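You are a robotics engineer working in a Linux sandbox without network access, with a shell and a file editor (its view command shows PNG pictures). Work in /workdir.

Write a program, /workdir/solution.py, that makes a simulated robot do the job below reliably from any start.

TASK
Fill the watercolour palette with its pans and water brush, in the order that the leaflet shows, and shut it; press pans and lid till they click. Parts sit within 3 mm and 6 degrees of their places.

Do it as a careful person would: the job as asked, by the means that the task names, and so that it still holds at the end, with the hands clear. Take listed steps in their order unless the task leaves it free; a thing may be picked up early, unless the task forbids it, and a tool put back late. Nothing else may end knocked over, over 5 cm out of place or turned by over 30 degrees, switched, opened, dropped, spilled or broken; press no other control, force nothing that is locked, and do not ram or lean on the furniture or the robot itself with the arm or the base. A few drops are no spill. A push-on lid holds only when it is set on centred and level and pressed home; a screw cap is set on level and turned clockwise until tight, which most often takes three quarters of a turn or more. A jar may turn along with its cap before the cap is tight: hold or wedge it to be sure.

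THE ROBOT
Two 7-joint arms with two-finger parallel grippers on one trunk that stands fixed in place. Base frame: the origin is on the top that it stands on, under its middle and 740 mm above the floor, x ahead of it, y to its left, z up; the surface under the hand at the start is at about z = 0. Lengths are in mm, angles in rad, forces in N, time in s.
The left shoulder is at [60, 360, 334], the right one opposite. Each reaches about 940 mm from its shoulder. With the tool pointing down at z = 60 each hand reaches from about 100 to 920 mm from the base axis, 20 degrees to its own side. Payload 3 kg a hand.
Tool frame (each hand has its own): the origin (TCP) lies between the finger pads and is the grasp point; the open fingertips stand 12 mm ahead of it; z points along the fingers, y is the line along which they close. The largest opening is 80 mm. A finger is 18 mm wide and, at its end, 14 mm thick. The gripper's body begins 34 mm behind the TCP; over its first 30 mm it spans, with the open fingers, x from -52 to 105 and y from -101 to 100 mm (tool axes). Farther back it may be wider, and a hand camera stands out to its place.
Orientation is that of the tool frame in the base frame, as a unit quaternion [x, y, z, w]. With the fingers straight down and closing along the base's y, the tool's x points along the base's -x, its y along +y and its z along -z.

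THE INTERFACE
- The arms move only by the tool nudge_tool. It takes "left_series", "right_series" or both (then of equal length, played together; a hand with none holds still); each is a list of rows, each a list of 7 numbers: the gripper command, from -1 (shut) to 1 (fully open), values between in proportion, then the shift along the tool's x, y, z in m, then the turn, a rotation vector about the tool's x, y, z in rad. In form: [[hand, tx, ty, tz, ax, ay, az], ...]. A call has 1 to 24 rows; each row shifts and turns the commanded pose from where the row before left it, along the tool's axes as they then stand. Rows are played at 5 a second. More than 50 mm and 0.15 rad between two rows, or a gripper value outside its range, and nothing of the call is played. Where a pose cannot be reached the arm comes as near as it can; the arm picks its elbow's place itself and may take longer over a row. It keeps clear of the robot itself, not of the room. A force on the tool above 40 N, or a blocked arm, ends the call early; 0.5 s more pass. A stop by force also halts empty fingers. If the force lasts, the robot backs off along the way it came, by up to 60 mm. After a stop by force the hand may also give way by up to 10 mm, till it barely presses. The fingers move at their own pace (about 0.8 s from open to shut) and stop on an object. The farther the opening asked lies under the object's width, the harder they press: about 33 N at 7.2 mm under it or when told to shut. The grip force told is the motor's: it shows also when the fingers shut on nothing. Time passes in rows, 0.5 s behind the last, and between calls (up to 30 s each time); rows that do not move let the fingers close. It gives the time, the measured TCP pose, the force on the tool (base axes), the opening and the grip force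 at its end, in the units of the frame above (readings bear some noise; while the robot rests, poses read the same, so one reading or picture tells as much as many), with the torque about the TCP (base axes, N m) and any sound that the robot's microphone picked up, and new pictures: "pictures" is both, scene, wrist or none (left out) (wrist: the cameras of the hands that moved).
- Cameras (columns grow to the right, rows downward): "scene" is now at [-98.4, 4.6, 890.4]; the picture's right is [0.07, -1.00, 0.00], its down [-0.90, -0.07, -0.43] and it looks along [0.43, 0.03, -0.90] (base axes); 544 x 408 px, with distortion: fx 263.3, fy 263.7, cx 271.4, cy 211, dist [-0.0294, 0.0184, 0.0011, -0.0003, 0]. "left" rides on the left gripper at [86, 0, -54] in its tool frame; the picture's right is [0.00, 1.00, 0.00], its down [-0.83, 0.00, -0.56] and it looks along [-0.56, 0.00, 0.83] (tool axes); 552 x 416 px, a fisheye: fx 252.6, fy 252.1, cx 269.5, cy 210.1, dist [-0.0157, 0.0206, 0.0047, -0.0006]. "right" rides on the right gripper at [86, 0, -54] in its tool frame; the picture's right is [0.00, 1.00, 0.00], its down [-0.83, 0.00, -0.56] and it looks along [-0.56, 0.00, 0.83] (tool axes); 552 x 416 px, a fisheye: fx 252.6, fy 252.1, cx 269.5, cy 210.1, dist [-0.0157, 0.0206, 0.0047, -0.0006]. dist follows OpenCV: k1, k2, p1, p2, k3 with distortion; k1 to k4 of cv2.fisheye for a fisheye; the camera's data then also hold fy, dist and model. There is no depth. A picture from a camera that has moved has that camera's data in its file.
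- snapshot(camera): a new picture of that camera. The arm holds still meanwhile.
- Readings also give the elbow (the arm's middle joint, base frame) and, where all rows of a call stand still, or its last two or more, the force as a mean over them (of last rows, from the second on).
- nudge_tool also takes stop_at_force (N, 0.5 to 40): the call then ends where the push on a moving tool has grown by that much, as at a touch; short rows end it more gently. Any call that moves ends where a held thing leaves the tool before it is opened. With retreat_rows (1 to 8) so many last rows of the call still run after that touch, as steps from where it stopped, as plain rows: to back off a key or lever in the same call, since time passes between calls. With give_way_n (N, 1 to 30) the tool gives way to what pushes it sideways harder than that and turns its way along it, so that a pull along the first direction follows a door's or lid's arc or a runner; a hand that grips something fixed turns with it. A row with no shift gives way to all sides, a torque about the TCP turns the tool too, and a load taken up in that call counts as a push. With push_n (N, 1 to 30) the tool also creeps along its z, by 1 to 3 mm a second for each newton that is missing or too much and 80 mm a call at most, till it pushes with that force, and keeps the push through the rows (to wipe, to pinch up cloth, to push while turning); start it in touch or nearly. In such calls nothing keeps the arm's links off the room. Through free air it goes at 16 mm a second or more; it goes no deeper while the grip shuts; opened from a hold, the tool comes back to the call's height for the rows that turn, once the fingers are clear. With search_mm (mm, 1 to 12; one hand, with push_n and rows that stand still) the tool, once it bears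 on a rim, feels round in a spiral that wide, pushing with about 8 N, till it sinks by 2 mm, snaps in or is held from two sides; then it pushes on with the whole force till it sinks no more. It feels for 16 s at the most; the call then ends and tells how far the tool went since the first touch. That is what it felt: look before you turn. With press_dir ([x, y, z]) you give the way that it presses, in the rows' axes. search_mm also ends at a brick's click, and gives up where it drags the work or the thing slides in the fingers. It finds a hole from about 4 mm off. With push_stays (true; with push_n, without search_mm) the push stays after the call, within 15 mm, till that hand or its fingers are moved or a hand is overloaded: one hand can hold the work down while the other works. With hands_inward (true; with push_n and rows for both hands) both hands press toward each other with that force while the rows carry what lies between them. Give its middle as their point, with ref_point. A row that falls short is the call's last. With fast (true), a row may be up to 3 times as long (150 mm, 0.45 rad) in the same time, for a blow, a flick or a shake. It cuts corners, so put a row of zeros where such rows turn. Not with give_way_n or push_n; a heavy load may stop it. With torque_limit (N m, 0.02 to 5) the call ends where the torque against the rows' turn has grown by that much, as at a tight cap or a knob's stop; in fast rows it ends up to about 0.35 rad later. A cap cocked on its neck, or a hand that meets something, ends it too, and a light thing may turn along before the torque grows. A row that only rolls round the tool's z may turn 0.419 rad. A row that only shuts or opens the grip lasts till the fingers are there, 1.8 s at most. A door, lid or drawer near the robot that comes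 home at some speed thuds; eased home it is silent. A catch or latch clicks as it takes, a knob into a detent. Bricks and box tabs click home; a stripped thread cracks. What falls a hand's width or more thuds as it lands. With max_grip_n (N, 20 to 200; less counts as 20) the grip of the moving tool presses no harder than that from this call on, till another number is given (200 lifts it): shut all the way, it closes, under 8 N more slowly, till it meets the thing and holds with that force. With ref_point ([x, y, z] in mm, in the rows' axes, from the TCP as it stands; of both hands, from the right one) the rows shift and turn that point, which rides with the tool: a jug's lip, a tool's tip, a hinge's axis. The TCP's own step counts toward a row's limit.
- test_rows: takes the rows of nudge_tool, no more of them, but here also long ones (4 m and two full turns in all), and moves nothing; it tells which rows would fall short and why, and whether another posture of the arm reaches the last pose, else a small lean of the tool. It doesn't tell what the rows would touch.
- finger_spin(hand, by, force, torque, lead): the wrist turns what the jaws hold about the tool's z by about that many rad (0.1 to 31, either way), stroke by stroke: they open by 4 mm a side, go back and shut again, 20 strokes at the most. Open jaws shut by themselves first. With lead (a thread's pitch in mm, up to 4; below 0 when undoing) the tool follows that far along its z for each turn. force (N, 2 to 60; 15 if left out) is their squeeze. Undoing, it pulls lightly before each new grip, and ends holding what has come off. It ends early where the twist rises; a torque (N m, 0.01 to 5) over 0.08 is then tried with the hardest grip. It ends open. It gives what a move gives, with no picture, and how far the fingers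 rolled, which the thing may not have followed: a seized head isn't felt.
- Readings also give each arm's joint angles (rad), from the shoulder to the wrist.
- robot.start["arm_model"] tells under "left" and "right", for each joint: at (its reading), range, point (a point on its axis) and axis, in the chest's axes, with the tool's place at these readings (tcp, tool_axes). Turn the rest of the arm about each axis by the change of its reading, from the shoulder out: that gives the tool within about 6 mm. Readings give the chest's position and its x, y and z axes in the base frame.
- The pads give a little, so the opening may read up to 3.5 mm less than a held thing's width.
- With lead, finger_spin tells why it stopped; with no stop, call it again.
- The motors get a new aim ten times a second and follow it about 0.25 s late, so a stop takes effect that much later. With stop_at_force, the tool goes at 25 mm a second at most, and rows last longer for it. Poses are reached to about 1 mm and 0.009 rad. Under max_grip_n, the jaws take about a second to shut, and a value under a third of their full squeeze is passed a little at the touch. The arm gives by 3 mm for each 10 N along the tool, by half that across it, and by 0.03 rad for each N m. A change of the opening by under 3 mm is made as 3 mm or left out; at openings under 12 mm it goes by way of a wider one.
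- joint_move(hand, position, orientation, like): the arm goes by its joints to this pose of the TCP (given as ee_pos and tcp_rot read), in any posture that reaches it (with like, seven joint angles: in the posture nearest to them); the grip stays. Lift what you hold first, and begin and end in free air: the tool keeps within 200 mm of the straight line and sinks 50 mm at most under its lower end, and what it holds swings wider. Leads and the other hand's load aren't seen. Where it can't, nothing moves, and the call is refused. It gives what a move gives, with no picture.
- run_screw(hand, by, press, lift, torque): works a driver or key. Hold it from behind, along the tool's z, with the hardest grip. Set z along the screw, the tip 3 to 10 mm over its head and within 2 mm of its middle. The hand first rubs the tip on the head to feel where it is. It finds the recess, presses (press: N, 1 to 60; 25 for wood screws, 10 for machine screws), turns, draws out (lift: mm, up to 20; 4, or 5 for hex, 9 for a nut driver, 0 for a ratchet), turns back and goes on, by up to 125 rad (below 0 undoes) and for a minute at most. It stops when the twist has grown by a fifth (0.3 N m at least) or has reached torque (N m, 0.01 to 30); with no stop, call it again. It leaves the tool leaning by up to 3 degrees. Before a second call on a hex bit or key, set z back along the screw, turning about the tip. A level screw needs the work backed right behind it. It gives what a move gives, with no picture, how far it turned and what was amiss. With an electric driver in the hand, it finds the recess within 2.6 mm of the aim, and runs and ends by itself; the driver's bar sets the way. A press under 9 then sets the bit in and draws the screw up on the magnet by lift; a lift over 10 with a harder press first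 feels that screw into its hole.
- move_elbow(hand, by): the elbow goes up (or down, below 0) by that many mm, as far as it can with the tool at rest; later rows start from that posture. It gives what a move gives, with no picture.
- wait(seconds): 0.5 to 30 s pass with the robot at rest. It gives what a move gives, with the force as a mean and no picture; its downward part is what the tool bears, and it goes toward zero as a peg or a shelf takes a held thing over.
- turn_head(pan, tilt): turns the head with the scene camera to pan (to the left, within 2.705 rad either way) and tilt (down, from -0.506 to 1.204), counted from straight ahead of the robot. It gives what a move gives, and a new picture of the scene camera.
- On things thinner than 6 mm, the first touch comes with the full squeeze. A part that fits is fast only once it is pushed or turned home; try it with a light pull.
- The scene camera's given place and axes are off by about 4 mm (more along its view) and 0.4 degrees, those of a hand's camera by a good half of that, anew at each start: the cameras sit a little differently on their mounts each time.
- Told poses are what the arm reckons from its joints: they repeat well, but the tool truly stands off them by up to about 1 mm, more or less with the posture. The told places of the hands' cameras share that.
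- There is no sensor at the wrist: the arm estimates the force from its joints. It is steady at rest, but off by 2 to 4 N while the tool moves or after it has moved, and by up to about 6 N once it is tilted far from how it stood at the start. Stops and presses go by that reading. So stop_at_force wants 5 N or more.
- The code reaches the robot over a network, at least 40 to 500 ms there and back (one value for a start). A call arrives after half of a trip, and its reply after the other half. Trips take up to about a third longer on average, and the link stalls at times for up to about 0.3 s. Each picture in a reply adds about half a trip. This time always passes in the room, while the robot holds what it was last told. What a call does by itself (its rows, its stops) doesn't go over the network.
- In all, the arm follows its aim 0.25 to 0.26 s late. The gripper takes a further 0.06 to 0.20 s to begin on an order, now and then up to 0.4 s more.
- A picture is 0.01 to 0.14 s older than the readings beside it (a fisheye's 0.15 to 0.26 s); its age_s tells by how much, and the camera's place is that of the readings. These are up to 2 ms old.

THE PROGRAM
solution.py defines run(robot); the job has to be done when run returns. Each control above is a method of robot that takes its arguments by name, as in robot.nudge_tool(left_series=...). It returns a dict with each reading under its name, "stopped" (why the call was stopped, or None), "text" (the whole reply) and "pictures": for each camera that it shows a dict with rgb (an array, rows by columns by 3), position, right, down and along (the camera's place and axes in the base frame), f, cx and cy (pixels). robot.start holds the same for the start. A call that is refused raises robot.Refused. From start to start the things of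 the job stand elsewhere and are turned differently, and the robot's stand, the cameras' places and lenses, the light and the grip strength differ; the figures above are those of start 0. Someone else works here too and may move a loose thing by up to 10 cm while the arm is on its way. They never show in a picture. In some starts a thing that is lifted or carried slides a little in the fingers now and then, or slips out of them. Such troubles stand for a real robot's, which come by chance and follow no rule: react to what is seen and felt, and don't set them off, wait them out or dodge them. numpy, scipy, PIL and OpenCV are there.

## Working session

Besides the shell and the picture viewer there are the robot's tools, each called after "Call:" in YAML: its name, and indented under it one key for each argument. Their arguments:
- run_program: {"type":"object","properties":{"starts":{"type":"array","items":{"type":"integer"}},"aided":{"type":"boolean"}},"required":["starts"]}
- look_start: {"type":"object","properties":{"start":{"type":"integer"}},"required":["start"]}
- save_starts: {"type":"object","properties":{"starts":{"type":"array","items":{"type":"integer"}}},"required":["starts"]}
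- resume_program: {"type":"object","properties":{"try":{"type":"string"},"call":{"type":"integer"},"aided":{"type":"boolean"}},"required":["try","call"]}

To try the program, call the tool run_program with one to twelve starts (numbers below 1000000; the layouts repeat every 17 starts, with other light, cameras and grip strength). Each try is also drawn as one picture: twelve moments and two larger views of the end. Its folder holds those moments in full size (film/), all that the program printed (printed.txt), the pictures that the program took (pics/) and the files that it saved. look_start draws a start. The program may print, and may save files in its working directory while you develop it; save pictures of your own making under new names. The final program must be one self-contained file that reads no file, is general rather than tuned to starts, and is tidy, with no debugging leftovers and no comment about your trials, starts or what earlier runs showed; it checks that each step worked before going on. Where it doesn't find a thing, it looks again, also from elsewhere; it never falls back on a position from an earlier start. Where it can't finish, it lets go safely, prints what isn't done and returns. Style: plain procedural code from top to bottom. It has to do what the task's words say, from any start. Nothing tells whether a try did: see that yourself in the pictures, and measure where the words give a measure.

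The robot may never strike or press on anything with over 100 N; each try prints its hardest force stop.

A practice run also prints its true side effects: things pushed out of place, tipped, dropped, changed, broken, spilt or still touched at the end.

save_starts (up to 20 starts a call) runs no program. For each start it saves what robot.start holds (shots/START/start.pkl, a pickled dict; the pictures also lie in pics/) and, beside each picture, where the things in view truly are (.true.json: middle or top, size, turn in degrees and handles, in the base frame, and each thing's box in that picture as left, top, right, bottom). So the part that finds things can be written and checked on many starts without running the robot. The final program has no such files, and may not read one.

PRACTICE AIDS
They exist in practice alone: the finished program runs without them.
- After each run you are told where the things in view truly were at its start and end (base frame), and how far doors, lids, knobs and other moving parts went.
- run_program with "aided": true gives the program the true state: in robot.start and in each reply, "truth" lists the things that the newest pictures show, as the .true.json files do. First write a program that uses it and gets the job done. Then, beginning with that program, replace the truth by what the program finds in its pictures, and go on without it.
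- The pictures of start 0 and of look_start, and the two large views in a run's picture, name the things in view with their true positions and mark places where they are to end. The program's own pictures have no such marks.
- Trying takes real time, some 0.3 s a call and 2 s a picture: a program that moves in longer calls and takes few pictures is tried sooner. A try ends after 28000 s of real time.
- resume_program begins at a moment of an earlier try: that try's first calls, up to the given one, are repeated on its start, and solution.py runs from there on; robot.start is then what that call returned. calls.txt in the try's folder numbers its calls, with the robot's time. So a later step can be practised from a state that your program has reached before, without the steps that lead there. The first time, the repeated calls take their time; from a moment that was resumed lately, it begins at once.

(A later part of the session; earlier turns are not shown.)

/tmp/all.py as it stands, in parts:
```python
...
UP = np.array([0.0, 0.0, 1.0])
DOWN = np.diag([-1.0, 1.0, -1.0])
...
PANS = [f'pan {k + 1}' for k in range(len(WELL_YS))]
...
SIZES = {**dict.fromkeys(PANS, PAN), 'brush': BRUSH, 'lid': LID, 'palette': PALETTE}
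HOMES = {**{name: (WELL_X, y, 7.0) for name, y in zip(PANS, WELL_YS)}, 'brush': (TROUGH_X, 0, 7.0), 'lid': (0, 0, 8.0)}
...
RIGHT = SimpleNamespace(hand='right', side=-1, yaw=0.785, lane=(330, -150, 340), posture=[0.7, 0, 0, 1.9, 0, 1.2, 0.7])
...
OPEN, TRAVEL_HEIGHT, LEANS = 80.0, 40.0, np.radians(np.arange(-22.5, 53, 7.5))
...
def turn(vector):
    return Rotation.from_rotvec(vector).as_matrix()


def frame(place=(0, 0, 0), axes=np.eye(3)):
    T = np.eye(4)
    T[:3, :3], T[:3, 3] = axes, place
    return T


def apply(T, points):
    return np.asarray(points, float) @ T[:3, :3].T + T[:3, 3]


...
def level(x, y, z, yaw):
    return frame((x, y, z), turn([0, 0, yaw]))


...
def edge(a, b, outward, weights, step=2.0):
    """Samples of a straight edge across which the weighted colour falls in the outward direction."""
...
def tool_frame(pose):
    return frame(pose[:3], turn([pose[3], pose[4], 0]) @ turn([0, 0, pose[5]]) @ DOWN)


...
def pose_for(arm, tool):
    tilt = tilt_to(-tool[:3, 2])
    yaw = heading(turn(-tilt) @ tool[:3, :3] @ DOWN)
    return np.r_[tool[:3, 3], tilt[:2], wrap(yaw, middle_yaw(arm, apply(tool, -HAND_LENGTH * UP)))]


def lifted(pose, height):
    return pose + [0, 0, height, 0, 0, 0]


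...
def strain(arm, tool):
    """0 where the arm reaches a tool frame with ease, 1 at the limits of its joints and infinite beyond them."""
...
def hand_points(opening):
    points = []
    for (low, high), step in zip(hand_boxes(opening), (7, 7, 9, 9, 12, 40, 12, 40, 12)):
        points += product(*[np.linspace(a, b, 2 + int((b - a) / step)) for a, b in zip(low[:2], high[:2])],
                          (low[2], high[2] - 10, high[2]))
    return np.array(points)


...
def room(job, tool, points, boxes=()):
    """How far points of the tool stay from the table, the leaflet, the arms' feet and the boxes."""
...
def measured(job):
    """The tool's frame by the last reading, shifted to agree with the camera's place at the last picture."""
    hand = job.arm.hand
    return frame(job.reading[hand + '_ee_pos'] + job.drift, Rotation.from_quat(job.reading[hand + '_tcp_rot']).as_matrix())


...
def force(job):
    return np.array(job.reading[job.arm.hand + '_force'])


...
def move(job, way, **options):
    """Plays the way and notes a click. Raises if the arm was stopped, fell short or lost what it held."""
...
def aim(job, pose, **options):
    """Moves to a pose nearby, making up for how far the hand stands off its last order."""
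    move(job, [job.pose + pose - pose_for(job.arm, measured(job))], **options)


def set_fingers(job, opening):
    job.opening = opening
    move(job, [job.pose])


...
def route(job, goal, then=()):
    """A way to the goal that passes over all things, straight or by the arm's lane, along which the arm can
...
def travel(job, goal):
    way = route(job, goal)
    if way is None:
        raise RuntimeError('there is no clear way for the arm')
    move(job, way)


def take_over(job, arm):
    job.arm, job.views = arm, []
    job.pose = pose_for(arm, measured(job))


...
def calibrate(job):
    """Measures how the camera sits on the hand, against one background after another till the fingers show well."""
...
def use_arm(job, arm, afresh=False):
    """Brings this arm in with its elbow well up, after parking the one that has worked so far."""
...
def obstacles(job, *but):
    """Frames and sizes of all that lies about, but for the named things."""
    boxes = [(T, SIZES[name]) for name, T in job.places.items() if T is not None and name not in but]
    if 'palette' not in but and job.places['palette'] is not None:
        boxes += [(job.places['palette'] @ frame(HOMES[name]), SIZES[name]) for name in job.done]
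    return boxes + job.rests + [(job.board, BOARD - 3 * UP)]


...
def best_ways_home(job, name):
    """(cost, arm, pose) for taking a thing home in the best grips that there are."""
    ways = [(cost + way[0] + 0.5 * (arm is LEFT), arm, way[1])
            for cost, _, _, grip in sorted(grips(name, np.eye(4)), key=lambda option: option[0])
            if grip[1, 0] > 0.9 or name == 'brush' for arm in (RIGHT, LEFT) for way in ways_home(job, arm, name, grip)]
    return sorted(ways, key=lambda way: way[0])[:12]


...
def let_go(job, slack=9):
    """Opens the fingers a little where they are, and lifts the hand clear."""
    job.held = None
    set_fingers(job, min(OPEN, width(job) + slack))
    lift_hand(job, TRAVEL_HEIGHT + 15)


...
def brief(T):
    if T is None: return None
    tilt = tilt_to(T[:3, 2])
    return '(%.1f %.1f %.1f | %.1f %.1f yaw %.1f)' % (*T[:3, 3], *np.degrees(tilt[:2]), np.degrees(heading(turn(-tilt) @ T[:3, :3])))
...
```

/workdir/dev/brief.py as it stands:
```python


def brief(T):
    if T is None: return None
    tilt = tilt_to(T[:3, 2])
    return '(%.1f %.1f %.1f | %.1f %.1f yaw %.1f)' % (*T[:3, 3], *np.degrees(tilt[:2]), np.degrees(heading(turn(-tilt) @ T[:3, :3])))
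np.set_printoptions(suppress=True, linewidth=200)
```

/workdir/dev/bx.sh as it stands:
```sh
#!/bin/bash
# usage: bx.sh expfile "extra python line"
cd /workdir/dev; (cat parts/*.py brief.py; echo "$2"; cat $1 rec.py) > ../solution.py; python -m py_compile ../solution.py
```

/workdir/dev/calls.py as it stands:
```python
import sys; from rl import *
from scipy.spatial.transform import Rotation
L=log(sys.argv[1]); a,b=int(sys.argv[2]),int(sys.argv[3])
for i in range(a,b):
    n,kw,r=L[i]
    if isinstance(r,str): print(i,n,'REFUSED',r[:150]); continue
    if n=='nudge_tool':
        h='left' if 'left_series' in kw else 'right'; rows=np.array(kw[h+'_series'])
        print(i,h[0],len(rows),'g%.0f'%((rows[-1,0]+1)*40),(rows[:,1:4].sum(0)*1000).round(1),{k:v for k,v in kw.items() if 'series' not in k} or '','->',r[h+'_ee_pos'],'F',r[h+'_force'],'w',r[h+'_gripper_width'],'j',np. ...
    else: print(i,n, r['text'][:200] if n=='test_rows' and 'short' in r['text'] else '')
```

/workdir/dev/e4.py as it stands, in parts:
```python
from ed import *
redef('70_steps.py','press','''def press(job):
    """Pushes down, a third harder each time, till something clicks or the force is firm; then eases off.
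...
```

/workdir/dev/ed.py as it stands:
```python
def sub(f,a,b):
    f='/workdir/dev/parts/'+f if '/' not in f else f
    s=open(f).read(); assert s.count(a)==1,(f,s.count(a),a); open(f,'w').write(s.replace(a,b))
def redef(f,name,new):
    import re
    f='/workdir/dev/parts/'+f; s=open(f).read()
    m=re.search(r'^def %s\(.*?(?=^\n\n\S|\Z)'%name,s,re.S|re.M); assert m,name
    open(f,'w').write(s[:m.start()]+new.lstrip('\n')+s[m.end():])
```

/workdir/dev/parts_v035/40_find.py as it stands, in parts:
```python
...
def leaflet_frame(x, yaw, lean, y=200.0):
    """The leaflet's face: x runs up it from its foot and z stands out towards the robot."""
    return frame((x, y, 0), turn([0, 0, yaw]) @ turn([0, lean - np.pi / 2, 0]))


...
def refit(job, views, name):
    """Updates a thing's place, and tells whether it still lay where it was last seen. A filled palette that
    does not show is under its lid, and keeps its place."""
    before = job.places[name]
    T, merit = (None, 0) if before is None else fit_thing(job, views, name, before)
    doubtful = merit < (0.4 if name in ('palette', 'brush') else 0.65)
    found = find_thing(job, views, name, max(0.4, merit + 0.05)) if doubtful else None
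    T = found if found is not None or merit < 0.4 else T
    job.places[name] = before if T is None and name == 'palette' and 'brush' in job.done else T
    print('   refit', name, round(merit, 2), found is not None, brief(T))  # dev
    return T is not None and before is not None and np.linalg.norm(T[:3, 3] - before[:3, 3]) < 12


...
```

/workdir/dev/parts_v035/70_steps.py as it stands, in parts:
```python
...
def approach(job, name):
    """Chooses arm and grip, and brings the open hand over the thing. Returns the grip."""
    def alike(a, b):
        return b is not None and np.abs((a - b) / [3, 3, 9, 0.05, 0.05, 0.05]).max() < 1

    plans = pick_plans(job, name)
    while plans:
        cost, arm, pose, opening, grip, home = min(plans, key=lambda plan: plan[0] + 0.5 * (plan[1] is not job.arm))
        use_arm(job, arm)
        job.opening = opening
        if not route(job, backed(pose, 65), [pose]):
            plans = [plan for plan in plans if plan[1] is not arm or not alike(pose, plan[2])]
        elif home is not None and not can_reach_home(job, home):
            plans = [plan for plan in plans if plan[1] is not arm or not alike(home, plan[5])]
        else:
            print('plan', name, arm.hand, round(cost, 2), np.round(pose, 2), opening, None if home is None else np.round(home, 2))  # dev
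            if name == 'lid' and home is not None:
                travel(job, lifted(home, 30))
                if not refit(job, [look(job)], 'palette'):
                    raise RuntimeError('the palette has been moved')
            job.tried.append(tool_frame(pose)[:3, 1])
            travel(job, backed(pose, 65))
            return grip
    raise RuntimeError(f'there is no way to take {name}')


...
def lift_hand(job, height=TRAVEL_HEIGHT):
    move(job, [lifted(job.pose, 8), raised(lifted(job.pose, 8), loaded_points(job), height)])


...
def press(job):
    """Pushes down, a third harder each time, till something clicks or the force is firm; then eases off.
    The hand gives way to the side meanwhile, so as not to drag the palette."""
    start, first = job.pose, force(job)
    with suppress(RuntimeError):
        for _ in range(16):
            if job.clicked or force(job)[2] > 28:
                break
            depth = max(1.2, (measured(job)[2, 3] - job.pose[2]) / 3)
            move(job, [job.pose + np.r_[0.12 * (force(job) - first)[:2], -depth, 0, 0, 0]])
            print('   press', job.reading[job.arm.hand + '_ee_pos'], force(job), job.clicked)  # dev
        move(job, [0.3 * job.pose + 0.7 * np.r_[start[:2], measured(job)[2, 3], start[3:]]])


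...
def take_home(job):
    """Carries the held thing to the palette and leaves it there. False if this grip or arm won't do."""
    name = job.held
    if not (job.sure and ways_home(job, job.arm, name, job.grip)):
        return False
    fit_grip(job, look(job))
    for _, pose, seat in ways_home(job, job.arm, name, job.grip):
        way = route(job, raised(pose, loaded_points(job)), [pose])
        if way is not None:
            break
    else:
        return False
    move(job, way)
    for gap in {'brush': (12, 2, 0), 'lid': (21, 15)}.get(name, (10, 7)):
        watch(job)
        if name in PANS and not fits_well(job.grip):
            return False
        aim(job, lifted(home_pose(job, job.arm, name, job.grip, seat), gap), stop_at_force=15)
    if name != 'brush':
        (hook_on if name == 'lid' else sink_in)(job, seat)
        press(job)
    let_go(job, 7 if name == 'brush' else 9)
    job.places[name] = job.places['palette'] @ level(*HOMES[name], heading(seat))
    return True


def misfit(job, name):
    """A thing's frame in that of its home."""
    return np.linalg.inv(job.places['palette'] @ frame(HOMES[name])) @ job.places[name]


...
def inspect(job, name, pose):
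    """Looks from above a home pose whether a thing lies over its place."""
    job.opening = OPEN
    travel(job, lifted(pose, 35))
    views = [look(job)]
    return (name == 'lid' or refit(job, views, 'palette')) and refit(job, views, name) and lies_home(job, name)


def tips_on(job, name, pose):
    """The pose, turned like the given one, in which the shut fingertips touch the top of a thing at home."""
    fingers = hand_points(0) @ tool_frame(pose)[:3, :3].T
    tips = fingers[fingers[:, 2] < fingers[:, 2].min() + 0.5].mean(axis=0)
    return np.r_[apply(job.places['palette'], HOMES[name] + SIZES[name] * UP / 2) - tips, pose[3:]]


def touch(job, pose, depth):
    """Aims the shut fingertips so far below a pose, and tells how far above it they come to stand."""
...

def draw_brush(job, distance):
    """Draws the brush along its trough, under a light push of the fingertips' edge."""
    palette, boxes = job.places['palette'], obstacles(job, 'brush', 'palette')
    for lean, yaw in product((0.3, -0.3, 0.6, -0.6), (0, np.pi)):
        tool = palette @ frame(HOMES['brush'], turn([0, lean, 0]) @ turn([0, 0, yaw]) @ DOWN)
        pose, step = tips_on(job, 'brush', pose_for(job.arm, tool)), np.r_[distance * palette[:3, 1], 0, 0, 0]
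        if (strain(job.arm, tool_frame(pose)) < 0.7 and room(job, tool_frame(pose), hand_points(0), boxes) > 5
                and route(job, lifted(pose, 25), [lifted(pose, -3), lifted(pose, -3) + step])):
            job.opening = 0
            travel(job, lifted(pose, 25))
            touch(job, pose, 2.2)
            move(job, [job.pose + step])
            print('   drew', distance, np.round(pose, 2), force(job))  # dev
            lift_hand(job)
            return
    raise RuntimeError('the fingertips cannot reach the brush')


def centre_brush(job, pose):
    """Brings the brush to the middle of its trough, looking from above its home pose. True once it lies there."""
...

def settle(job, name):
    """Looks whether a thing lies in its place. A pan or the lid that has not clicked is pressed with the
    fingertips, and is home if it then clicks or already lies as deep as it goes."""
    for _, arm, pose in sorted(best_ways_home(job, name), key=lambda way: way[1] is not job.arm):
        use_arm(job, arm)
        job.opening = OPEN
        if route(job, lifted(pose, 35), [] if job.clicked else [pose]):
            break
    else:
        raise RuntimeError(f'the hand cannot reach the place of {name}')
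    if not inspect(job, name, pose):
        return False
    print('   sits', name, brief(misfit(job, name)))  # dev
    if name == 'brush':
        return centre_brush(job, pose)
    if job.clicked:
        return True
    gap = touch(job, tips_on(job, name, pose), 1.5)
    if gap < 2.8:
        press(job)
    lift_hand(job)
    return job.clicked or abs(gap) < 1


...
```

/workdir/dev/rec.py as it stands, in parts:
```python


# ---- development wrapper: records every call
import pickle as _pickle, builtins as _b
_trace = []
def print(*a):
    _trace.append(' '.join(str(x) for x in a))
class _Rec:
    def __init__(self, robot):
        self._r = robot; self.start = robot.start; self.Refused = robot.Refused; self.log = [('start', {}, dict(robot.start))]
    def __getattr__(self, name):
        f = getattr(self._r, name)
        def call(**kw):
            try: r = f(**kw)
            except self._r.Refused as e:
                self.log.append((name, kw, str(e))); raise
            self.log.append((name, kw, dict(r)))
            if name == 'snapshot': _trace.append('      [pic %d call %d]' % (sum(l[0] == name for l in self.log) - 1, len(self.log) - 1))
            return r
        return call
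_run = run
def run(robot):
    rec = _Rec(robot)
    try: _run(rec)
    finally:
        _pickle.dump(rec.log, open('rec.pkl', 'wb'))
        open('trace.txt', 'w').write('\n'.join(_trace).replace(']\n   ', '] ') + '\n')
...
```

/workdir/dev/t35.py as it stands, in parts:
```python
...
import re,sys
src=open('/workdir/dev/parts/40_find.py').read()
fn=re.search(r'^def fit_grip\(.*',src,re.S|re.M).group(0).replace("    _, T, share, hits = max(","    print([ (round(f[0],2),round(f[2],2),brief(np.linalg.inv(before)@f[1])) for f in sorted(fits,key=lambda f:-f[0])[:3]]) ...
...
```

```bash
cd /workdir/dev; cat ed.py; python3 - <<'E'
from ed import *
redef('70_steps.py','tips_on','''def tips_on(job, name, lean, yaw):
    """The pose in which the shut fingertips touch the top of a thing at home, so turned to the palette."""
    palette = job.places['palette']
    R = palette[:3, :3] @ turn([0, lean, 0]) @ turn([0, 0, yaw]) @ DOWN
    fingers = hand_points(0) @ R.T
    tips = fingers[fingers[:, 2] < fingers[:, 2].min() + 0.5].mean(axis=0)
    return pose_for(job.arm, frame(apply(palette, HOMES[name] + SIZES[name] * UP / 2) - tips, R))
''')
redef('70_steps.py','touch','''def touch(job, name, turns, depth, step):
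    """Aims the shut fingertips so far below the top of a thing at home, in one of the turns (lean, yaw) in which
    the arm can go on by the step. Tells how far above that top they come to stand."""
    set_fingers(job, 0)
    boxes, poses = obstacles(job, name, 'palette'), [tips_on(job, name, lean, yaw) for lean, yaw in turns]
    for pose in sorted(poses, key=lambda pose: 10 * np.hypot(*pose[3:5]) + abs(pose[5] - job.pose[5])):
        tool, deep = tool_frame(pose), lifted(pose, -depth)
        if (strain(job.arm, tool) < 0.7 and room(job, tool, hand_points(0), boxes) > 4
                and route(job, lifted(pose, 25), [deep, deep + np.r_[step, 0, 0, 0]])):
            travel(job, lifted(pose, 25))
            aim(job, lifted(pose, 9))
            with suppress(RuntimeError):
                aim(job, deep, stop_at_force=15)
            print('   fingertips', np.round(pose, 2), measured(job)[2, 3] - pose[2], force(job))  # dev
            return measured(job)[2, 3] - pose[2]
    raise RuntimeError(f'the fingertips cannot reach {name}')
''')
redef('70_steps.py','draw_brush','''def draw_brush(job, distance):
    """Draws the brush along its trough, under a light push of the fingertips' edge."""
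    step = distance * job.places['palette'][:3, 1]
    touch(job, 'brush', product((0.3, -0.3, 0.6, -0.6), (0, np.pi)), 2.2, step)
    move(job, [job.pose + np.r_[step, 0, 0, 0]])
    lift_hand(job)
''')
redef('70_steps.py','settle','''def settle(job, name):
    """Looks whether a thing lies in its place. The lid, and a pan that has not clicked, are then pressed with the
    fingertips; they are home if they have clicked or lie as deep as they go."""
    for _, arm, pose in sorted(best_ways_home(job, name), key=lambda way: way[1] is not job.arm):
        use_arm(job, arm)
        job.opening = OPEN
        if route(job, lifted(pose, 35)):
            break
    else:
        raise RuntimeError(f'the hand cannot reach the place of {name}')
    if not inspect(job, name, pose):
        return False
    print('   sits', name, brief(misfit(job, name)))  # dev
    if name == 'brush':
        return centre_brush(job, pose)
    if name in PANS and job.clicked:
        return True
    gap = touch(job, name, product((0, 0.3, -0.3), np.arange(4) * np.pi / 2), 1.5, -10 * UP)
    if gap < 2.8:
        press(job)
    lift_hand(job)
    return job.clicked or abs(gap) < 1
''')
sub('70_steps.py','''    start, first = job.pose, force(job)
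''','''    start, first, clicked_before = job.pose, force(job), job.clicked
''')
sub('70_steps.py','''            if job.clicked or force(job)[2] > 28:''','''            if job.clicked and not clicked_before or force(job)[2] > 28:''')
sub('70_steps.py','''        (hook_on if name == 'lid' else sink_in)(job, seat)
        press(job)
''','''        (hook_on if name == 'lid' else sink_in)(job, seat)
        if not job.clicked:
            press(job)
''')
sub('40_find.py',"""(0.4 if name in ('palette', 'brush') else 0.65)""","""(0.4 if name in ('palette', 'brush') or job.clicked else 0.65)""")
E
cat > exp_settle.py <<'E'


def run(robot):
    job = SimpleNamespace(robot=robot, reading=robot.start, arm=RIGHT, opening=OPEN, mounts={}, drift=np.zeros(3),
                          clicked=False, leaflet=None, board=None, hues=None, rests=[], held=None, done=PANS + ['brush'],
                          places=dict.fromkeys(['palette', 'lid']), tried=[], barred=[], regrips=0)
    job.hues = dict(zip(PANS, np.radians([50, 24, 1, -27, -93, -145, 121]))); job.barrel_first = True
    job.board = level(BOARD_X, BOARD_Y, 3, 0); job.leaflet = leaflet_frame(BOARD_X + 185, 0, 0.4)
    take_over(job, RIGHT)
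    lift_hand(job, 100)
    def show():
        t = {t['name']: t for t in robot.snapshot(camera='right')['truth']}
        print('      ', [(t[n]['centre'], t[n]['yaw'], t[n]['tilt']) for n in t if 'lid' in n or n == 'watercolour palette'])
        return t
    t = show()
    job.places['palette'] = level(*t['watercolour palette']['centre'][:2], 11, 0)
    job.places['lid'] = level(*t['watercolour palette']['centre'][:2], 19, 0)
    calibrate(job)
    job.clicked = CLICKED
    print(settle(job, "lid"), job.clicked)
    show()
E
./bx.sh exp_settle.py 'BOARD_X, BOARD_Y, CLICKED = 340, 390, True'
```

```text
def sub(f,a,b):
    f='/workdir/dev/parts/'+f if '/' not in f else f
    s=open(f).read(); assert s.count(a)==1,(f,s.count(a),a); open(f,'w').write(s.replace(a,b))
def redef(f,name,new):
    import re
    f='/workdir/dev/parts/'+f; s=open(f).read()
    m=re.search(r'^def %s\(.*?(?=^\n\n\S|\Z)'%name,s,re.S|re.M); assert m,name
    open(f,'w').write(s[:m.start()]+new.lstrip('\n')+s[m.end():])
```

Call:
resume_program:
  try: "035_start231"
  call: 549
  aided: true

```text
start 231: the program ran to its end; ended at 688 s after 27 calls; force stops 0; side effects: none; picture: runs/036_start231/film.png
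truly, at the start (base frame, mm): water brush middle [436.0, 390.0, 24.0], turned -180.0 degrees; watercolour pan middle [439.0, 190.0, 12.0], turned 55.0 degrees; watercolour pan middle [472.0, 400.0, 10.0], turned 4.0 degrees; watercolour pan middle [455.0, 275.0, 12.0], turned -80.0 degrees; watercolour pan middle [476.0, 513.0, 9.0], turned 101.0 degrees; watercolour pan middle [203.0, 523.0, 9.0], turned -162.0 degrees; watercolour pan middle [223.0, 576.0, 12.0], turned -29.0 degrees; watercolour pan middle [442.0, 589.0, 12.0], turned 29.0 degrees; palette lid middle [360.0, 390.0, 16.0], turned -90.0 degrees; small board middle [340.0, 390.0, 12.0], turned -90.0 degrees; watercolour palette middle [260.0, 390.0, 11.0], turned -90.0 degrees; pocket palette leaflet middle [614.0, 348.0, 133.0], turned -88.0 degrees; yellow t-shirt middle [310.0, -48.0, 18.0], its own corners (two of the hem, then the upper outer ends) [[355.0, 16.0, 1.0], [324.0, 77.0, 2.0], [250.0, 6.0, 44.0], [391.0, 22.0, 16.0]], the middle of its top edge [319.0, -133.0, 34.0], 29% lying open
truly, at the end (base frame, mm): water brush middle [243.0, 393.0, 18.0], turned -180.0 degrees; watercolour pan middle [267.0, 469.0, 18.0], turned -90.0 degrees; watercolour pan middle [267.0, 444.0, 18.0], turned -90.0 degrees; watercolour pan middle [267.0, 419.0, 18.0], turned -90.0 degrees; watercolour pan middle [267.0, 394.0, 18.0], turned -90.0 degrees; watercolour pan middle [267.0, 369.0, 18.0], turned 90.0 degrees; watercolour pan middle [267.0, 344.0, 18.0], turned -90.0 degrees; watercolour pan middle [267.0, 319.0, 18.0], turned -90.0 degrees; palette lid middle [259.0, 394.0, 20.0], turned -90.0 degrees; watercolour palette middle [259.0, 394.0, 11.0], turned -90.0 degrees; small board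 middle [340.0, 391.0, 12.0], turned -90.0 degrees; pocket palette leaflet middle [614.0, 348.0, 133.0], turned -88.0 degrees; yellow t-shirt middle [310.0, -48.0, 18.0], its own corners (two of the hem, then the upper outer ends) [[355.0, 16.0, 1.0], [324.0, 77.0, 2.0], [250.0, 6.0, 44.0], [391.0, 22.0, 16.0]], the middle of its top edge [319.0, -133.0, 34.0], 29% lying open
       [([259.0, 394.0, 20.0], -90.0, 0), ([259.0, 394.0, 11.0], -90.0, 0)]
```

```bash
cd /workdir/dev; cat ../runs/036_start231/printed.txt; cat ../runs/036_start231/trace.txt | cut -c1-200;  python3 calls.py 036_start231 8 28
```

```text
       [([259.0, 394.0, 20.0], -90.0, 0), ([259.0, 394.0, 11.0], -90.0, 0)]
      [pic 0 call 2]     [([259.0, 393.0, 20.0], -90.0, 0), ([259.0, 393.0, 11.0], -90.0, 0)]    [pic 1 call 5]
mount right [ 0.96211341 -2.92575562 -2.64763353] 0 0
      [pic 2 call 11] refit lid 0.71 False (258.2 392.3 19.3 | -0.0 -0.0 yaw 0.3)
   sits lid (-0.8 -0.7 0.3 | -0.0 -0.0 yaw 0.3)
   fingertips [259.   393.    41.     0.    -0.     3.14] 0.4951161080456501 [ 0.7 -3.3  5.8] press [260.4, 392.9, 41.8] [-0.2 -3.5  7.7] True
   press [260.5, 393.0, 41.7] [-0.9 -6.1 11.6] True
   press [260.5, 393.0, 41.7] [ 0.2 -3.4 12.3] True
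   press [260.5, 393.1, 41.7] [-0.6 -5.8 15.8] True
   press [260.5, 393.2, 41.6] [-1.4 -9.4 21.6] True
   press [260.5, 393.3, 41.6] [-1.1 -9.3 26. ] True
   press [260.5, 393.5, 41.6] [ -1.5 -12.2  34.2] True
True True
      [pic 3 call 27]     [([259.0, 394.0, 20.0], -90.0, 0), ([259.0, 394.0, 11.0], -90.0, 0)]
8 test_rows 
9 r 4 g80 [31.7 -1.9 45.6]  -> [259.0, 393.6, 65.1] F [-0.4, -3.2, -0.8] w 79.6 j   
10 wait 
11 snapshot 
12 r 1 g0 [0. 0. 0.]  -> [258.9, 393.6, 64.9] F [-0.4, -3.1, -0.8] w 0.0 j   
13 test_rows 
14 test_rows 
15 r 20 g0 [ -18. -124.   -1.]  -> [258.3, 393.5, 66.0] F [0.3, -2.0, 0.7] w 0.0 j   
16 r 1 g0 [ 1.5  0.5 15.7]  -> [260.4, 393.0, 50.9] F [1.0, -0.1, 0.6] w 0.0 j   
17 r 1 g0 [-0.6  0.1 11.1] {'stop_at_force': 15} -> [260.4, 392.9, 41.8] F [0.7, -3.3, 5.8] w 0.0 j   
18 r 1 g0 [-0.   0.   1.2]  -> [260.4, 392.9, 41.8] F [-0.2, -3.5, 7.7] w 0.0 j   
19 r 1 g0 [-0.1  0.   1.2]  -> [260.5, 393.0, 41.7] F [-0.9, -6.1, 11.6] w 0.0 j   
20 r 1 g0 [-0.2  0.3  1.5]  -> [260.5, 393.0, 41.7] F [0.2, -3.4, 12.3] w 0.0 j   
21 r 1 g0 [-0.1  0.   2. ]  -> [260.5, 393.1, 41.7] F [-0.6, -5.8, 15.8] w 0.0 j   
22 r 1 g0 [-0.2  0.3  2.7]  -> [260.5, 393.2, 41.6] F [-1.4, -9.4, 21.6] w 0.0 j   
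23 r 1 g0 [-0.3  0.7  3.6]  -> [260.5, 393.3, 41.6] F [-1.1, -9.3, 26.0] w 0.0 j   
24 r 1 g0 [-0.2  0.7  4.8]  -> [260.5, 393.5, 41.6] F [-1.5, -12.2, 34.2] w 0.0 j   
25 r 1 g0 [  0.7  -1.5 -13.4]  -> [260.6, 393.6, 41.8] F [1.4, 0.2, 11.7] w 0.0 j   
26 r 2 g0 [  0.   -0.1 -16.5]  -> [259.3, 392.7, 52.0] F [0.6, -1.5, 0.9] w 0.0 j   
27 snapshot 
```

```bash
cd /workdir/dev; ./bx.sh exp_settle.py 'BOARD_X, BOARD_Y, CLICKED = 340, 390, False'
```

```text
(no output)
```

Call:
resume_program:
  try: "035_start235"
  call: 526
  aided: true

```text
start 235: the program ran to its end; ended at 631 s after 24 calls; force stops 0; side effects: none; picture: runs/037_start235/film.png
truly, at the start (base frame, mm): water brush middle [436.0, 390.0, 24.0], turned -180.0 degrees; watercolour pan middle [400.0, 219.0, 12.0], turned 107.0 degrees; watercolour pan middle [325.0, 528.0, 12.0], turned -175.0 degrees; watercolour pan middle [397.0, 553.0, 12.0], turned -61.0 degrees; watercolour pan middle [227.0, 592.0, 12.0], turned 21.0 degrees; watercolour pan middle [310.0, 172.0, 12.0], turned 25.0 degrees; watercolour pan middle [253.0, 257.0, 12.0], turned -42.0 degrees; watercolour pan middle [477.0, 376.0, 9.0], turned -61.0 degrees; palette lid middle [360.0, 390.0, 16.0], turned -90.0 degrees; pocket palette leaflet middle [621.0, 417.0, 133.0], turned -88.0 degrees; small board middle [340.0, 390.0, 12.0], turned -90.0 degrees; watercolour palette middle [260.0, 390.0, 11.0], turned -90.0 degrees; yellow t-shirt middle [310.0, -48.0, 18.0], its own corners (two of the hem, then the upper outer ends) [[355.0, 16.0, 1.0], [324.0, 76.0, 2.0], [250.0, 6.0, 44.0], [391.0, 22.0, 16.0]], the middle of its top edge [318.0, -133.0, 34.0], 29% lying open
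truly, at the end (base frame, mm): water brush middle [241.0, 393.0, 18.0], turned -180.0 degrees; watercolour pan middle [265.0, 469.0, 18.0], turned -90.0 degrees; watercolour pan middle [265.0, 444.0, 18.0], turned -89.0 degrees; watercolour pan middle [265.0, 419.0, 18.0], turned 90.0 degrees; watercolour pan middle [266.0, 394.0, 18.0], turned -90.0 degrees; watercolour pan middle [266.0, 369.0, 18.0], turned 90.0 degrees; watercolour pan middle [266.0, 344.0, 18.0], turned -89.0 degrees; watercolour pan middle [266.0, 319.0, 18.0], turned 91.0 degrees; palette lid middle [258.0, 394.0, 19.0], turned -90.0 degrees; watercolour palette middle [258.0, 394.0, 11.0], turned -90.0 degrees; small board middle [340.0, 390.0, 12.0], turned -90.0 degrees; pocket palette leaflet middle [621.0, 417.0, 133.0], turned -88.0 degrees; yellow t-shirt middle [310.0, -48.0, 18.0], its own corners (two of the hem, then the upper outer ends) [[355.0, 16.0, 1.0], [324.0, 76.0, 2.0], [250.0, 6.0, 44.0], [391.0, 22.0, 16.0]], the middle of its top edge [318.0, -133.0, 34.0], 29% lying open
       [([258.0, 394.0, 19.0], -90.0, 0), ([258.0, 394.0, 11.0], -90.0, 0)]
```

```bash
cd /workdir/dev; cat ../runs/037_start235/trace.txt | cut -c1-200;  python3 calls.py 037_start235 8 38
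```

```text
      [pic 0 call 2]     [([257.0, 394.0, 20.0], -90.0, 0), ([258.0, 394.0, 11.0], -90.0, 0)]    [pic 1 call 5]
mount right [-0.74876791  1.93230309 -2.90761733] 0 0
      [pic 2 call 11] refit lid 0.79 False (257.2 393.8 19.5 | -0.1 -0.0 yaw 0.1)
   sits lid (-0.8 -0.2 0.5 | -0.1 -0.0 yaw 0.1)
   fingertips [258.   394.    41.     0.    -0.     3.14] 0.8470009026091887 [-1.7 -0.8  2.3] press [259.1, 394.8, 41.8] [-1.  -1.4  5.4] False
   press [259.1, 394.9, 41.8] [-2.  -0.8  6.9] False
   press [259.2, 395.1, 41.7] [-2.4 -2.   8.5] False
   press [259.2, 395.0, 40.9] [-3.3 -5.9 11.6] True
True True
      [pic 3 call 24]     [([258.0, 394.0, 19.0], -90.0, 0), ([258.0, 394.0, 11.0], -90.0, 0)]
8 test_rows 
9 r 4 g80 [ 5.2  0.1 47.2]  -> [257.9, 422.5, 65.7] F [-1.6, -2.0, -2.4] w 79.4 j   
10 wait 
11 snapshot 
12 r 1 g0 [-0.  0. -0.]  -> [258.1, 422.4, 65.7] F [-1.3, -2.1, -2.1] w 0.0 j   
13 test_rows 
14 test_rows 
15 r 16 g0 [18.7 16.8 -1.9]  -> [257.9, 394.6, 65.9] F [-1.4, 0.1, 0.1] w 0.0 j   
16 r 1 g0 [ 0.7  0.5 15.8]  -> [258.7, 394.0, 50.2] F [-1.6, -1.8, -2.4] w 0.0 j   
17 r 1 g0 [-0.1 -0.1 10.6] {'stop_at_force': 15} -> [259.1, 394.6, 41.9] F [-1.7, -0.8, 2.3] w 0.0 j   
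18 r 1 g0 [ 0.  -0.   1.2]  -> [259.1, 394.8, 41.8] F [-1.0, -1.4, 5.4] w 0.0 j   
19 r 1 g0 [0.1 0.1 1.2]  -> [259.1, 394.9, 41.8] F [-2.0, -0.8, 6.9] w 0.0 j   
20 r 1 g0 [-0.   0.   1.5]  -> [259.2, 395.1, 41.7] F [-2.4, -2.0, 8.5] w 0.0 j   
21 r 1 g0 [-0.1  0.1  2. ]  -> [259.2, 395.0, 40.9] F [-3.3, -5.9, 11.6] w 0.0 j   SNAP
22 r 1 g0 [ 0.  -0.2 -5.1]  -> [259.3, 394.6, 41.0] F [-1.7, 1.3, 2.7] w 0.0 j   
23 r 2 g0 [ -0.1   0.  -13.4]  -> [259.7, 394.1, 52.0] F [-2.0, 0.6, -0.2] w 0.0 j   
24 snapshot Traceback (most recent call last):
  File "/workdir/dev/calls.py", line 5, in <module>
    n,kw,r=L[i]
           ~^^^
IndexError: list index out of range
```

```bash
cd /workdir/dev; python3 - <<'E'
s=open('exp_settle.py').read()
s=s[:s.index('    calibrate(job)')]+'''    job.opening = OPEN
    pose = np.r_[t['watercolour palette']['centre'][:2], 33, 0, 0, np.pi/2]
    pose[0] += 0.5
    travel(job, lifted(pose, 30)); aim(job, pose); set_fingers(job, 0)
    for k in range(4):
        move(job, [lifted(job.pose, 3)]); print(job.reading['text'][-40:], force(job)); show()
    aim(job, pose)
    let_go(job); show()
'''
open('exp_pull.py','w').write(s)
E
./bx.sh exp_pull.py 'BOARD_X, BOARD_Y, CLICKED = 340, 390, False'
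```

```text
(no output)
```

Call:
resume_program:
  try: "035_start231"
  call: 549
  aided: true

```text
start 231: the program ran to its end; ended at 677 s after 18 calls; force stops 0; side effects: none; picture: runs/038_start231/film.png
truly, at the start (base frame, mm): water brush middle [436.0, 390.0, 24.0], turned -180.0 degrees; watercolour pan middle [439.0, 190.0, 12.0], turned 55.0 degrees; watercolour pan middle [472.0, 400.0, 10.0], turned 4.0 degrees; watercolour pan middle [455.0, 275.0, 12.0], turned -80.0 degrees; watercolour pan middle [476.0, 513.0, 9.0], turned 101.0 degrees; watercolour pan middle [203.0, 523.0, 9.0], turned -162.0 degrees; watercolour pan middle [223.0, 576.0, 12.0], turned -29.0 degrees; watercolour pan middle [442.0, 589.0, 12.0], turned 29.0 degrees; palette lid middle [360.0, 390.0, 16.0], turned -90.0 degrees; small board middle [340.0, 390.0, 12.0], turned -90.0 degrees; watercolour palette middle [260.0, 390.0, 11.0], turned -90.0 degrees; pocket palette leaflet middle [614.0, 348.0, 133.0], turned -88.0 degrees; yellow t-shirt middle [310.0, -48.0, 18.0], its own corners (two of the hem, then the upper outer ends) [[355.0, 16.0, 1.0], [324.0, 77.0, 2.0], [250.0, 6.0, 44.0], [391.0, 22.0, 16.0]], the middle of its top edge [319.0, -133.0, 34.0], 29% lying open
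truly, at the end (base frame, mm): water brush middle [244.0, 392.0, 18.0], turned -180.0 degrees; watercolour pan middle [268.0, 468.0, 18.0], turned -90.0 degrees; watercolour pan middle [268.0, 443.0, 18.0], turned -90.0 degrees; watercolour pan middle [268.0, 418.0, 18.0], turned -90.0 degrees; watercolour pan middle [268.0, 393.0, 18.0], turned -90.0 degrees; watercolour pan middle [268.0, 368.0, 18.0], turned 90.0 degrees; watercolour pan middle [268.0, 343.0, 18.0], turned -89.0 degrees; watercolour pan middle [268.0, 318.0, 18.0], turned -90.0 degrees; palette lid middle [260.0, 393.0, 20.0], turned -90.0 degrees; watercolour palette middle [260.0, 393.0, 11.0], turned -90.0 degrees; small board middle [340.0, 390.0, 12.0], turned -90.0 degrees; pocket palette leaflet middle [614.0, 348.0, 133.0], turned -88.0 degrees; yellow t-shirt middle [310.0, -48.0, 18.0], its own corners (two of the hem, then the upper outer ends) [[355.0, 16.0, 1.0], [324.0, 77.0, 2.0], [250.0, 6.0, 44.0], [391.0, 22.0, 16.0]], the middle of its top edge [319.0, -133.0, 34.0], 29% lying open
       [([260.0, 393.0, 20.0], -90.0, 0), ([260.0, 393.0, 11.0], -90.0, 0)]
```

```bash
cd /workdir/dev; cat ../runs/038_start231/trace.txt | cut -c1-200
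```

```text
      [pic 0 call 2]     [([259.0, 393.0, 20.0], -90.0, 0), ([259.0, 393.0, 11.0], -90.0, 0)]
01, 1.0]]
head pan, tilt: [0.916, 1.018] [ 0.5 -2.1 -3.9]    [pic 1 call 8]     [([259.0, 393.0, 20.0], -90.0, 0), ([260.0, 392.0, 11.0], -90.0, 0)]
01, 1.0]]
head pan, tilt: [0.916, 1.018] [-0.2 -2.3 -5.1]    [pic 2 call 10]     [([259.0, 393.0, 24.0], -90.0, 0), ([259.0, 393.0, 15.0], -90.0, 0)]
01, 1.0]]
head pan, tilt: [0.916, 1.018] [ 1.  -2.  -5.1]    [pic 3 call 12]     [([259.0, 393.0, 29.0], -90.0, 0), ([260.0, 392.0, 20.0], -90.0, 0)]
01, 1.0]]
head pan, tilt: [0.916, 1.018] [-0.5 -2.2 -6.7]    [pic 4 call 14]     [([260.0, 393.0, 32.0], -90.0, 0), ([260.0, 393.0, 22.0], -90.0, 0)]    [pic 5 call 18]     [([260.0, 393.0, 20.0], -90.0, 0), ([
```

```bash
cd /workdir/dev; python3 - <<'E'
from ed import *
sub('70_steps.py','''    start, first, clicked_before = job.pose, force(job), job.clicked
''','''    start, first = job.pose, force(job)
''')
sub('70_steps.py','''            if job.clicked and not clicked_before or force(job)[2] > 28:''','''            if job.clicked or force(job)[2] > 28:''')
sub('70_steps.py','''        if not job.clicked:
            press(job)
''','''        press(job)
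''')
sub('70_steps.py','''    if name in PANS and job.clicked:
''','''    if job.clicked:
''')
sub('70_steps.py','''The lid, and a pan that has not clicked, are then pressed with the
    fingertips; they are home if they have clicked or lie as deep as they go."""''','''A pan or the lid that has not clicked is pressed with the
    fingertips, and is home if it then clicks or already lies as deep as it goes."""''')
sub('70_steps.py','''        cost, arm, pose, opening, grip, home = min(''','''        _, arm, pose, opening, grip, home = min(''')
sub('70_steps.py','''arm.hand, round(cost, 2), np.round''','''arm.hand, round(_, 2), np.round''')
E
./build.sh; cat sm.py; grep -a "pan 4" -A3 ../runs/035_start231/trace.txt | cut -c1-250 | head -60
```

```text
1597 ../solution.py
import sys,re,glob,os
for d in sorted(sum([glob.glob('/workdir/runs/'+a) for a in sys.argv[1:]],[])):
    if not os.path.exists(d+'/trace.txt'): continue
    t=open(d+'/trace.txt').read()
    out=[]
    for seg in re.split(r'DONE .*\n',t):
        ev=''
        for m in re.finditer(r'plan \w+ ?\d? (l|r)|held |down |sink \([^)]*\) \[([^\]]*)\]|lookout|looking again|fingertips|press \[[^\]]*\] \[([^\]]*)\] True|sits',seg):
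            s=m.group(0)
            ev+= m.group(1) if s.startswith('plan') else '' if s=='held ' else 'v' if s=='down ' else ' s%.1f'%float(m.group(2).split()[2]) if s.startswith('sink') else 'o' if s=='lookout' else '!' if s=='looking again' else 'F' if s=='fingertips' else '' if s=='sits' else ' c%.0f'%float(m.group(3).replace(',',' ').split()[2])
        out.append(ev)
    print(os.path.basename(d),'|'.join(out))
   refit pan 4 0 True (472.1 506.8 12.8 | -26.0 -6.9 yaw 76.9)
   refit pan 5 0 True (202.7 521.3 9.8 | 9.7 -29.2 yaw -72.9)
   refit pan 6 0 True (221.4 574.1 12.0 | -0.0 0.0 yaw 61.2)
   refit pan 7 0 True (438.9 586.6 11.9 | -0.0 0.0 yaw -59.7)
--
pan 4: there is no way to take pan 4; looking again
      [pic 32 call 195]    [pic 33 call 199] refit palette 0.74 False (258.4 388.8 10.9 | -0.1 0.3 yaw -0.0)
   refit lid 0.95 False (358.3 388.4 14.7 | 0.1 -0.2 yaw 0.2)
   refit brush 0.89 False (434.8 388.8 24.0 | 0.1 0.0 yaw 0.4)
   refit pan 4 0 True (473.4 510.6 9.5 | -0.4 15.1 yaw 7.6)
   refit pan 5 0.91 False (202.8 521.0 9.8 | 8.7 -28.6 yaw -73.0)
   refit pan 6 0.96 False (221.5 573.8 12.0 | -0.0 -0.0 yaw 60.9)
   refit pan 7 0.81 False (439.1 586.5 12.0 | -0.0 0.0 yaw -60.0)
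plan pan 4 left 5.9 [474.02 510.45  19.59   0.03   0.     0.13] 34 None
      [pic 34 call 207] refit pan 4 0.92 False (475.5 511.8 9.8 | -1.4 13.6 yaw 11.0)
      [pic 35 call 210] refit pan 4 0.92 False (475.3 511.8 10.1 | -0.6 14.2 yaw 10.9)
   held pan 4 18.2 False (-2.2 -0.0 9.4 | -0.4 165.3 yaw 0.2)
down pan 4 [320.49 228.33  22.48  -0.     0.26  -3.14]    [pic 36 call 222] refit pan 4 1.0 False (317.0 228.9 12.1 | 0.0 0.0 yaw -179.3)
plan pan 4 right 2.72 [316.98 228.93  23.08   0.     0.     1.58] 45 [267.37 389.6   30.75   0.     0.     1.58]    [pic 37 call 232] refit pan 4 1.0 False (317.8 228.4 12.0 | -0.0 -0.0 yaw -179.5)
      [pic 38 call 235] refit pan 4 1.0 False (317.8 228.5 12.2 | -0.0 0.0 yaw -179.5)
   held pan 4 29.2 True (0.0 -0.1 10.5 | 179.8 -0.0 yaw -90.0)
      [pic 39 call 240] grip pan 4 1.0 40 (0.0 -0.0 0.0 | -0.0 -0.0 yaw -0.0)
      [pic 40 call 244] grip pan 4 1.0 40 (-0.0 0.3 -0.0 | 0.2 -0.0 yaw -0.0)
   refit palette 0.79 False (259.7 389.6 10.7 | 0.2 -0.3 yaw -0.0)
      [pic 41 call 247] grip pan 4 1.0 40 (-0.0 -0.1 -0.0 | 0.2 0.0 yaw 0.0)
   refit palette 0.74 False (259.6 389.5 10.9 | 0.2 -0.3 yaw 0.0)
   sink (0, 0, 0) [-0.017 -0.374  1.425  0.     0.002 -0.   ] [2.0, 0.0, 3.0] press [268.2, 389.6, 29.9] [ 1.8 -1.9  6.5] False
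   press [268.4, 389.4, 30.1] [ 0.2 -2.2  8.2] False
--
   refit pan 4 1.0 False (267.9 389.3 18.6 | 0.0 -0.0 yaw 180.0)
   sits pan 4 (-0.1 -0.1 0.4 | -0.2 0.3 yaw -180.0)
DONE pan 4 343.1
plan pan 5 left 7.8 [198.48 519.64  21.56  -0.17   0.55   0.3 ] 45 None
      [pic 43 call 275] refit pan 5 0.92 False (203.2 522.3 9.4 | 8.3 -26.8 yaw -71.5)
      [pic 44 call 278] refit pan 5 0.89 False (203.8 522.2 11.2 | 4.5 -31.1 yaw -71.5)
```

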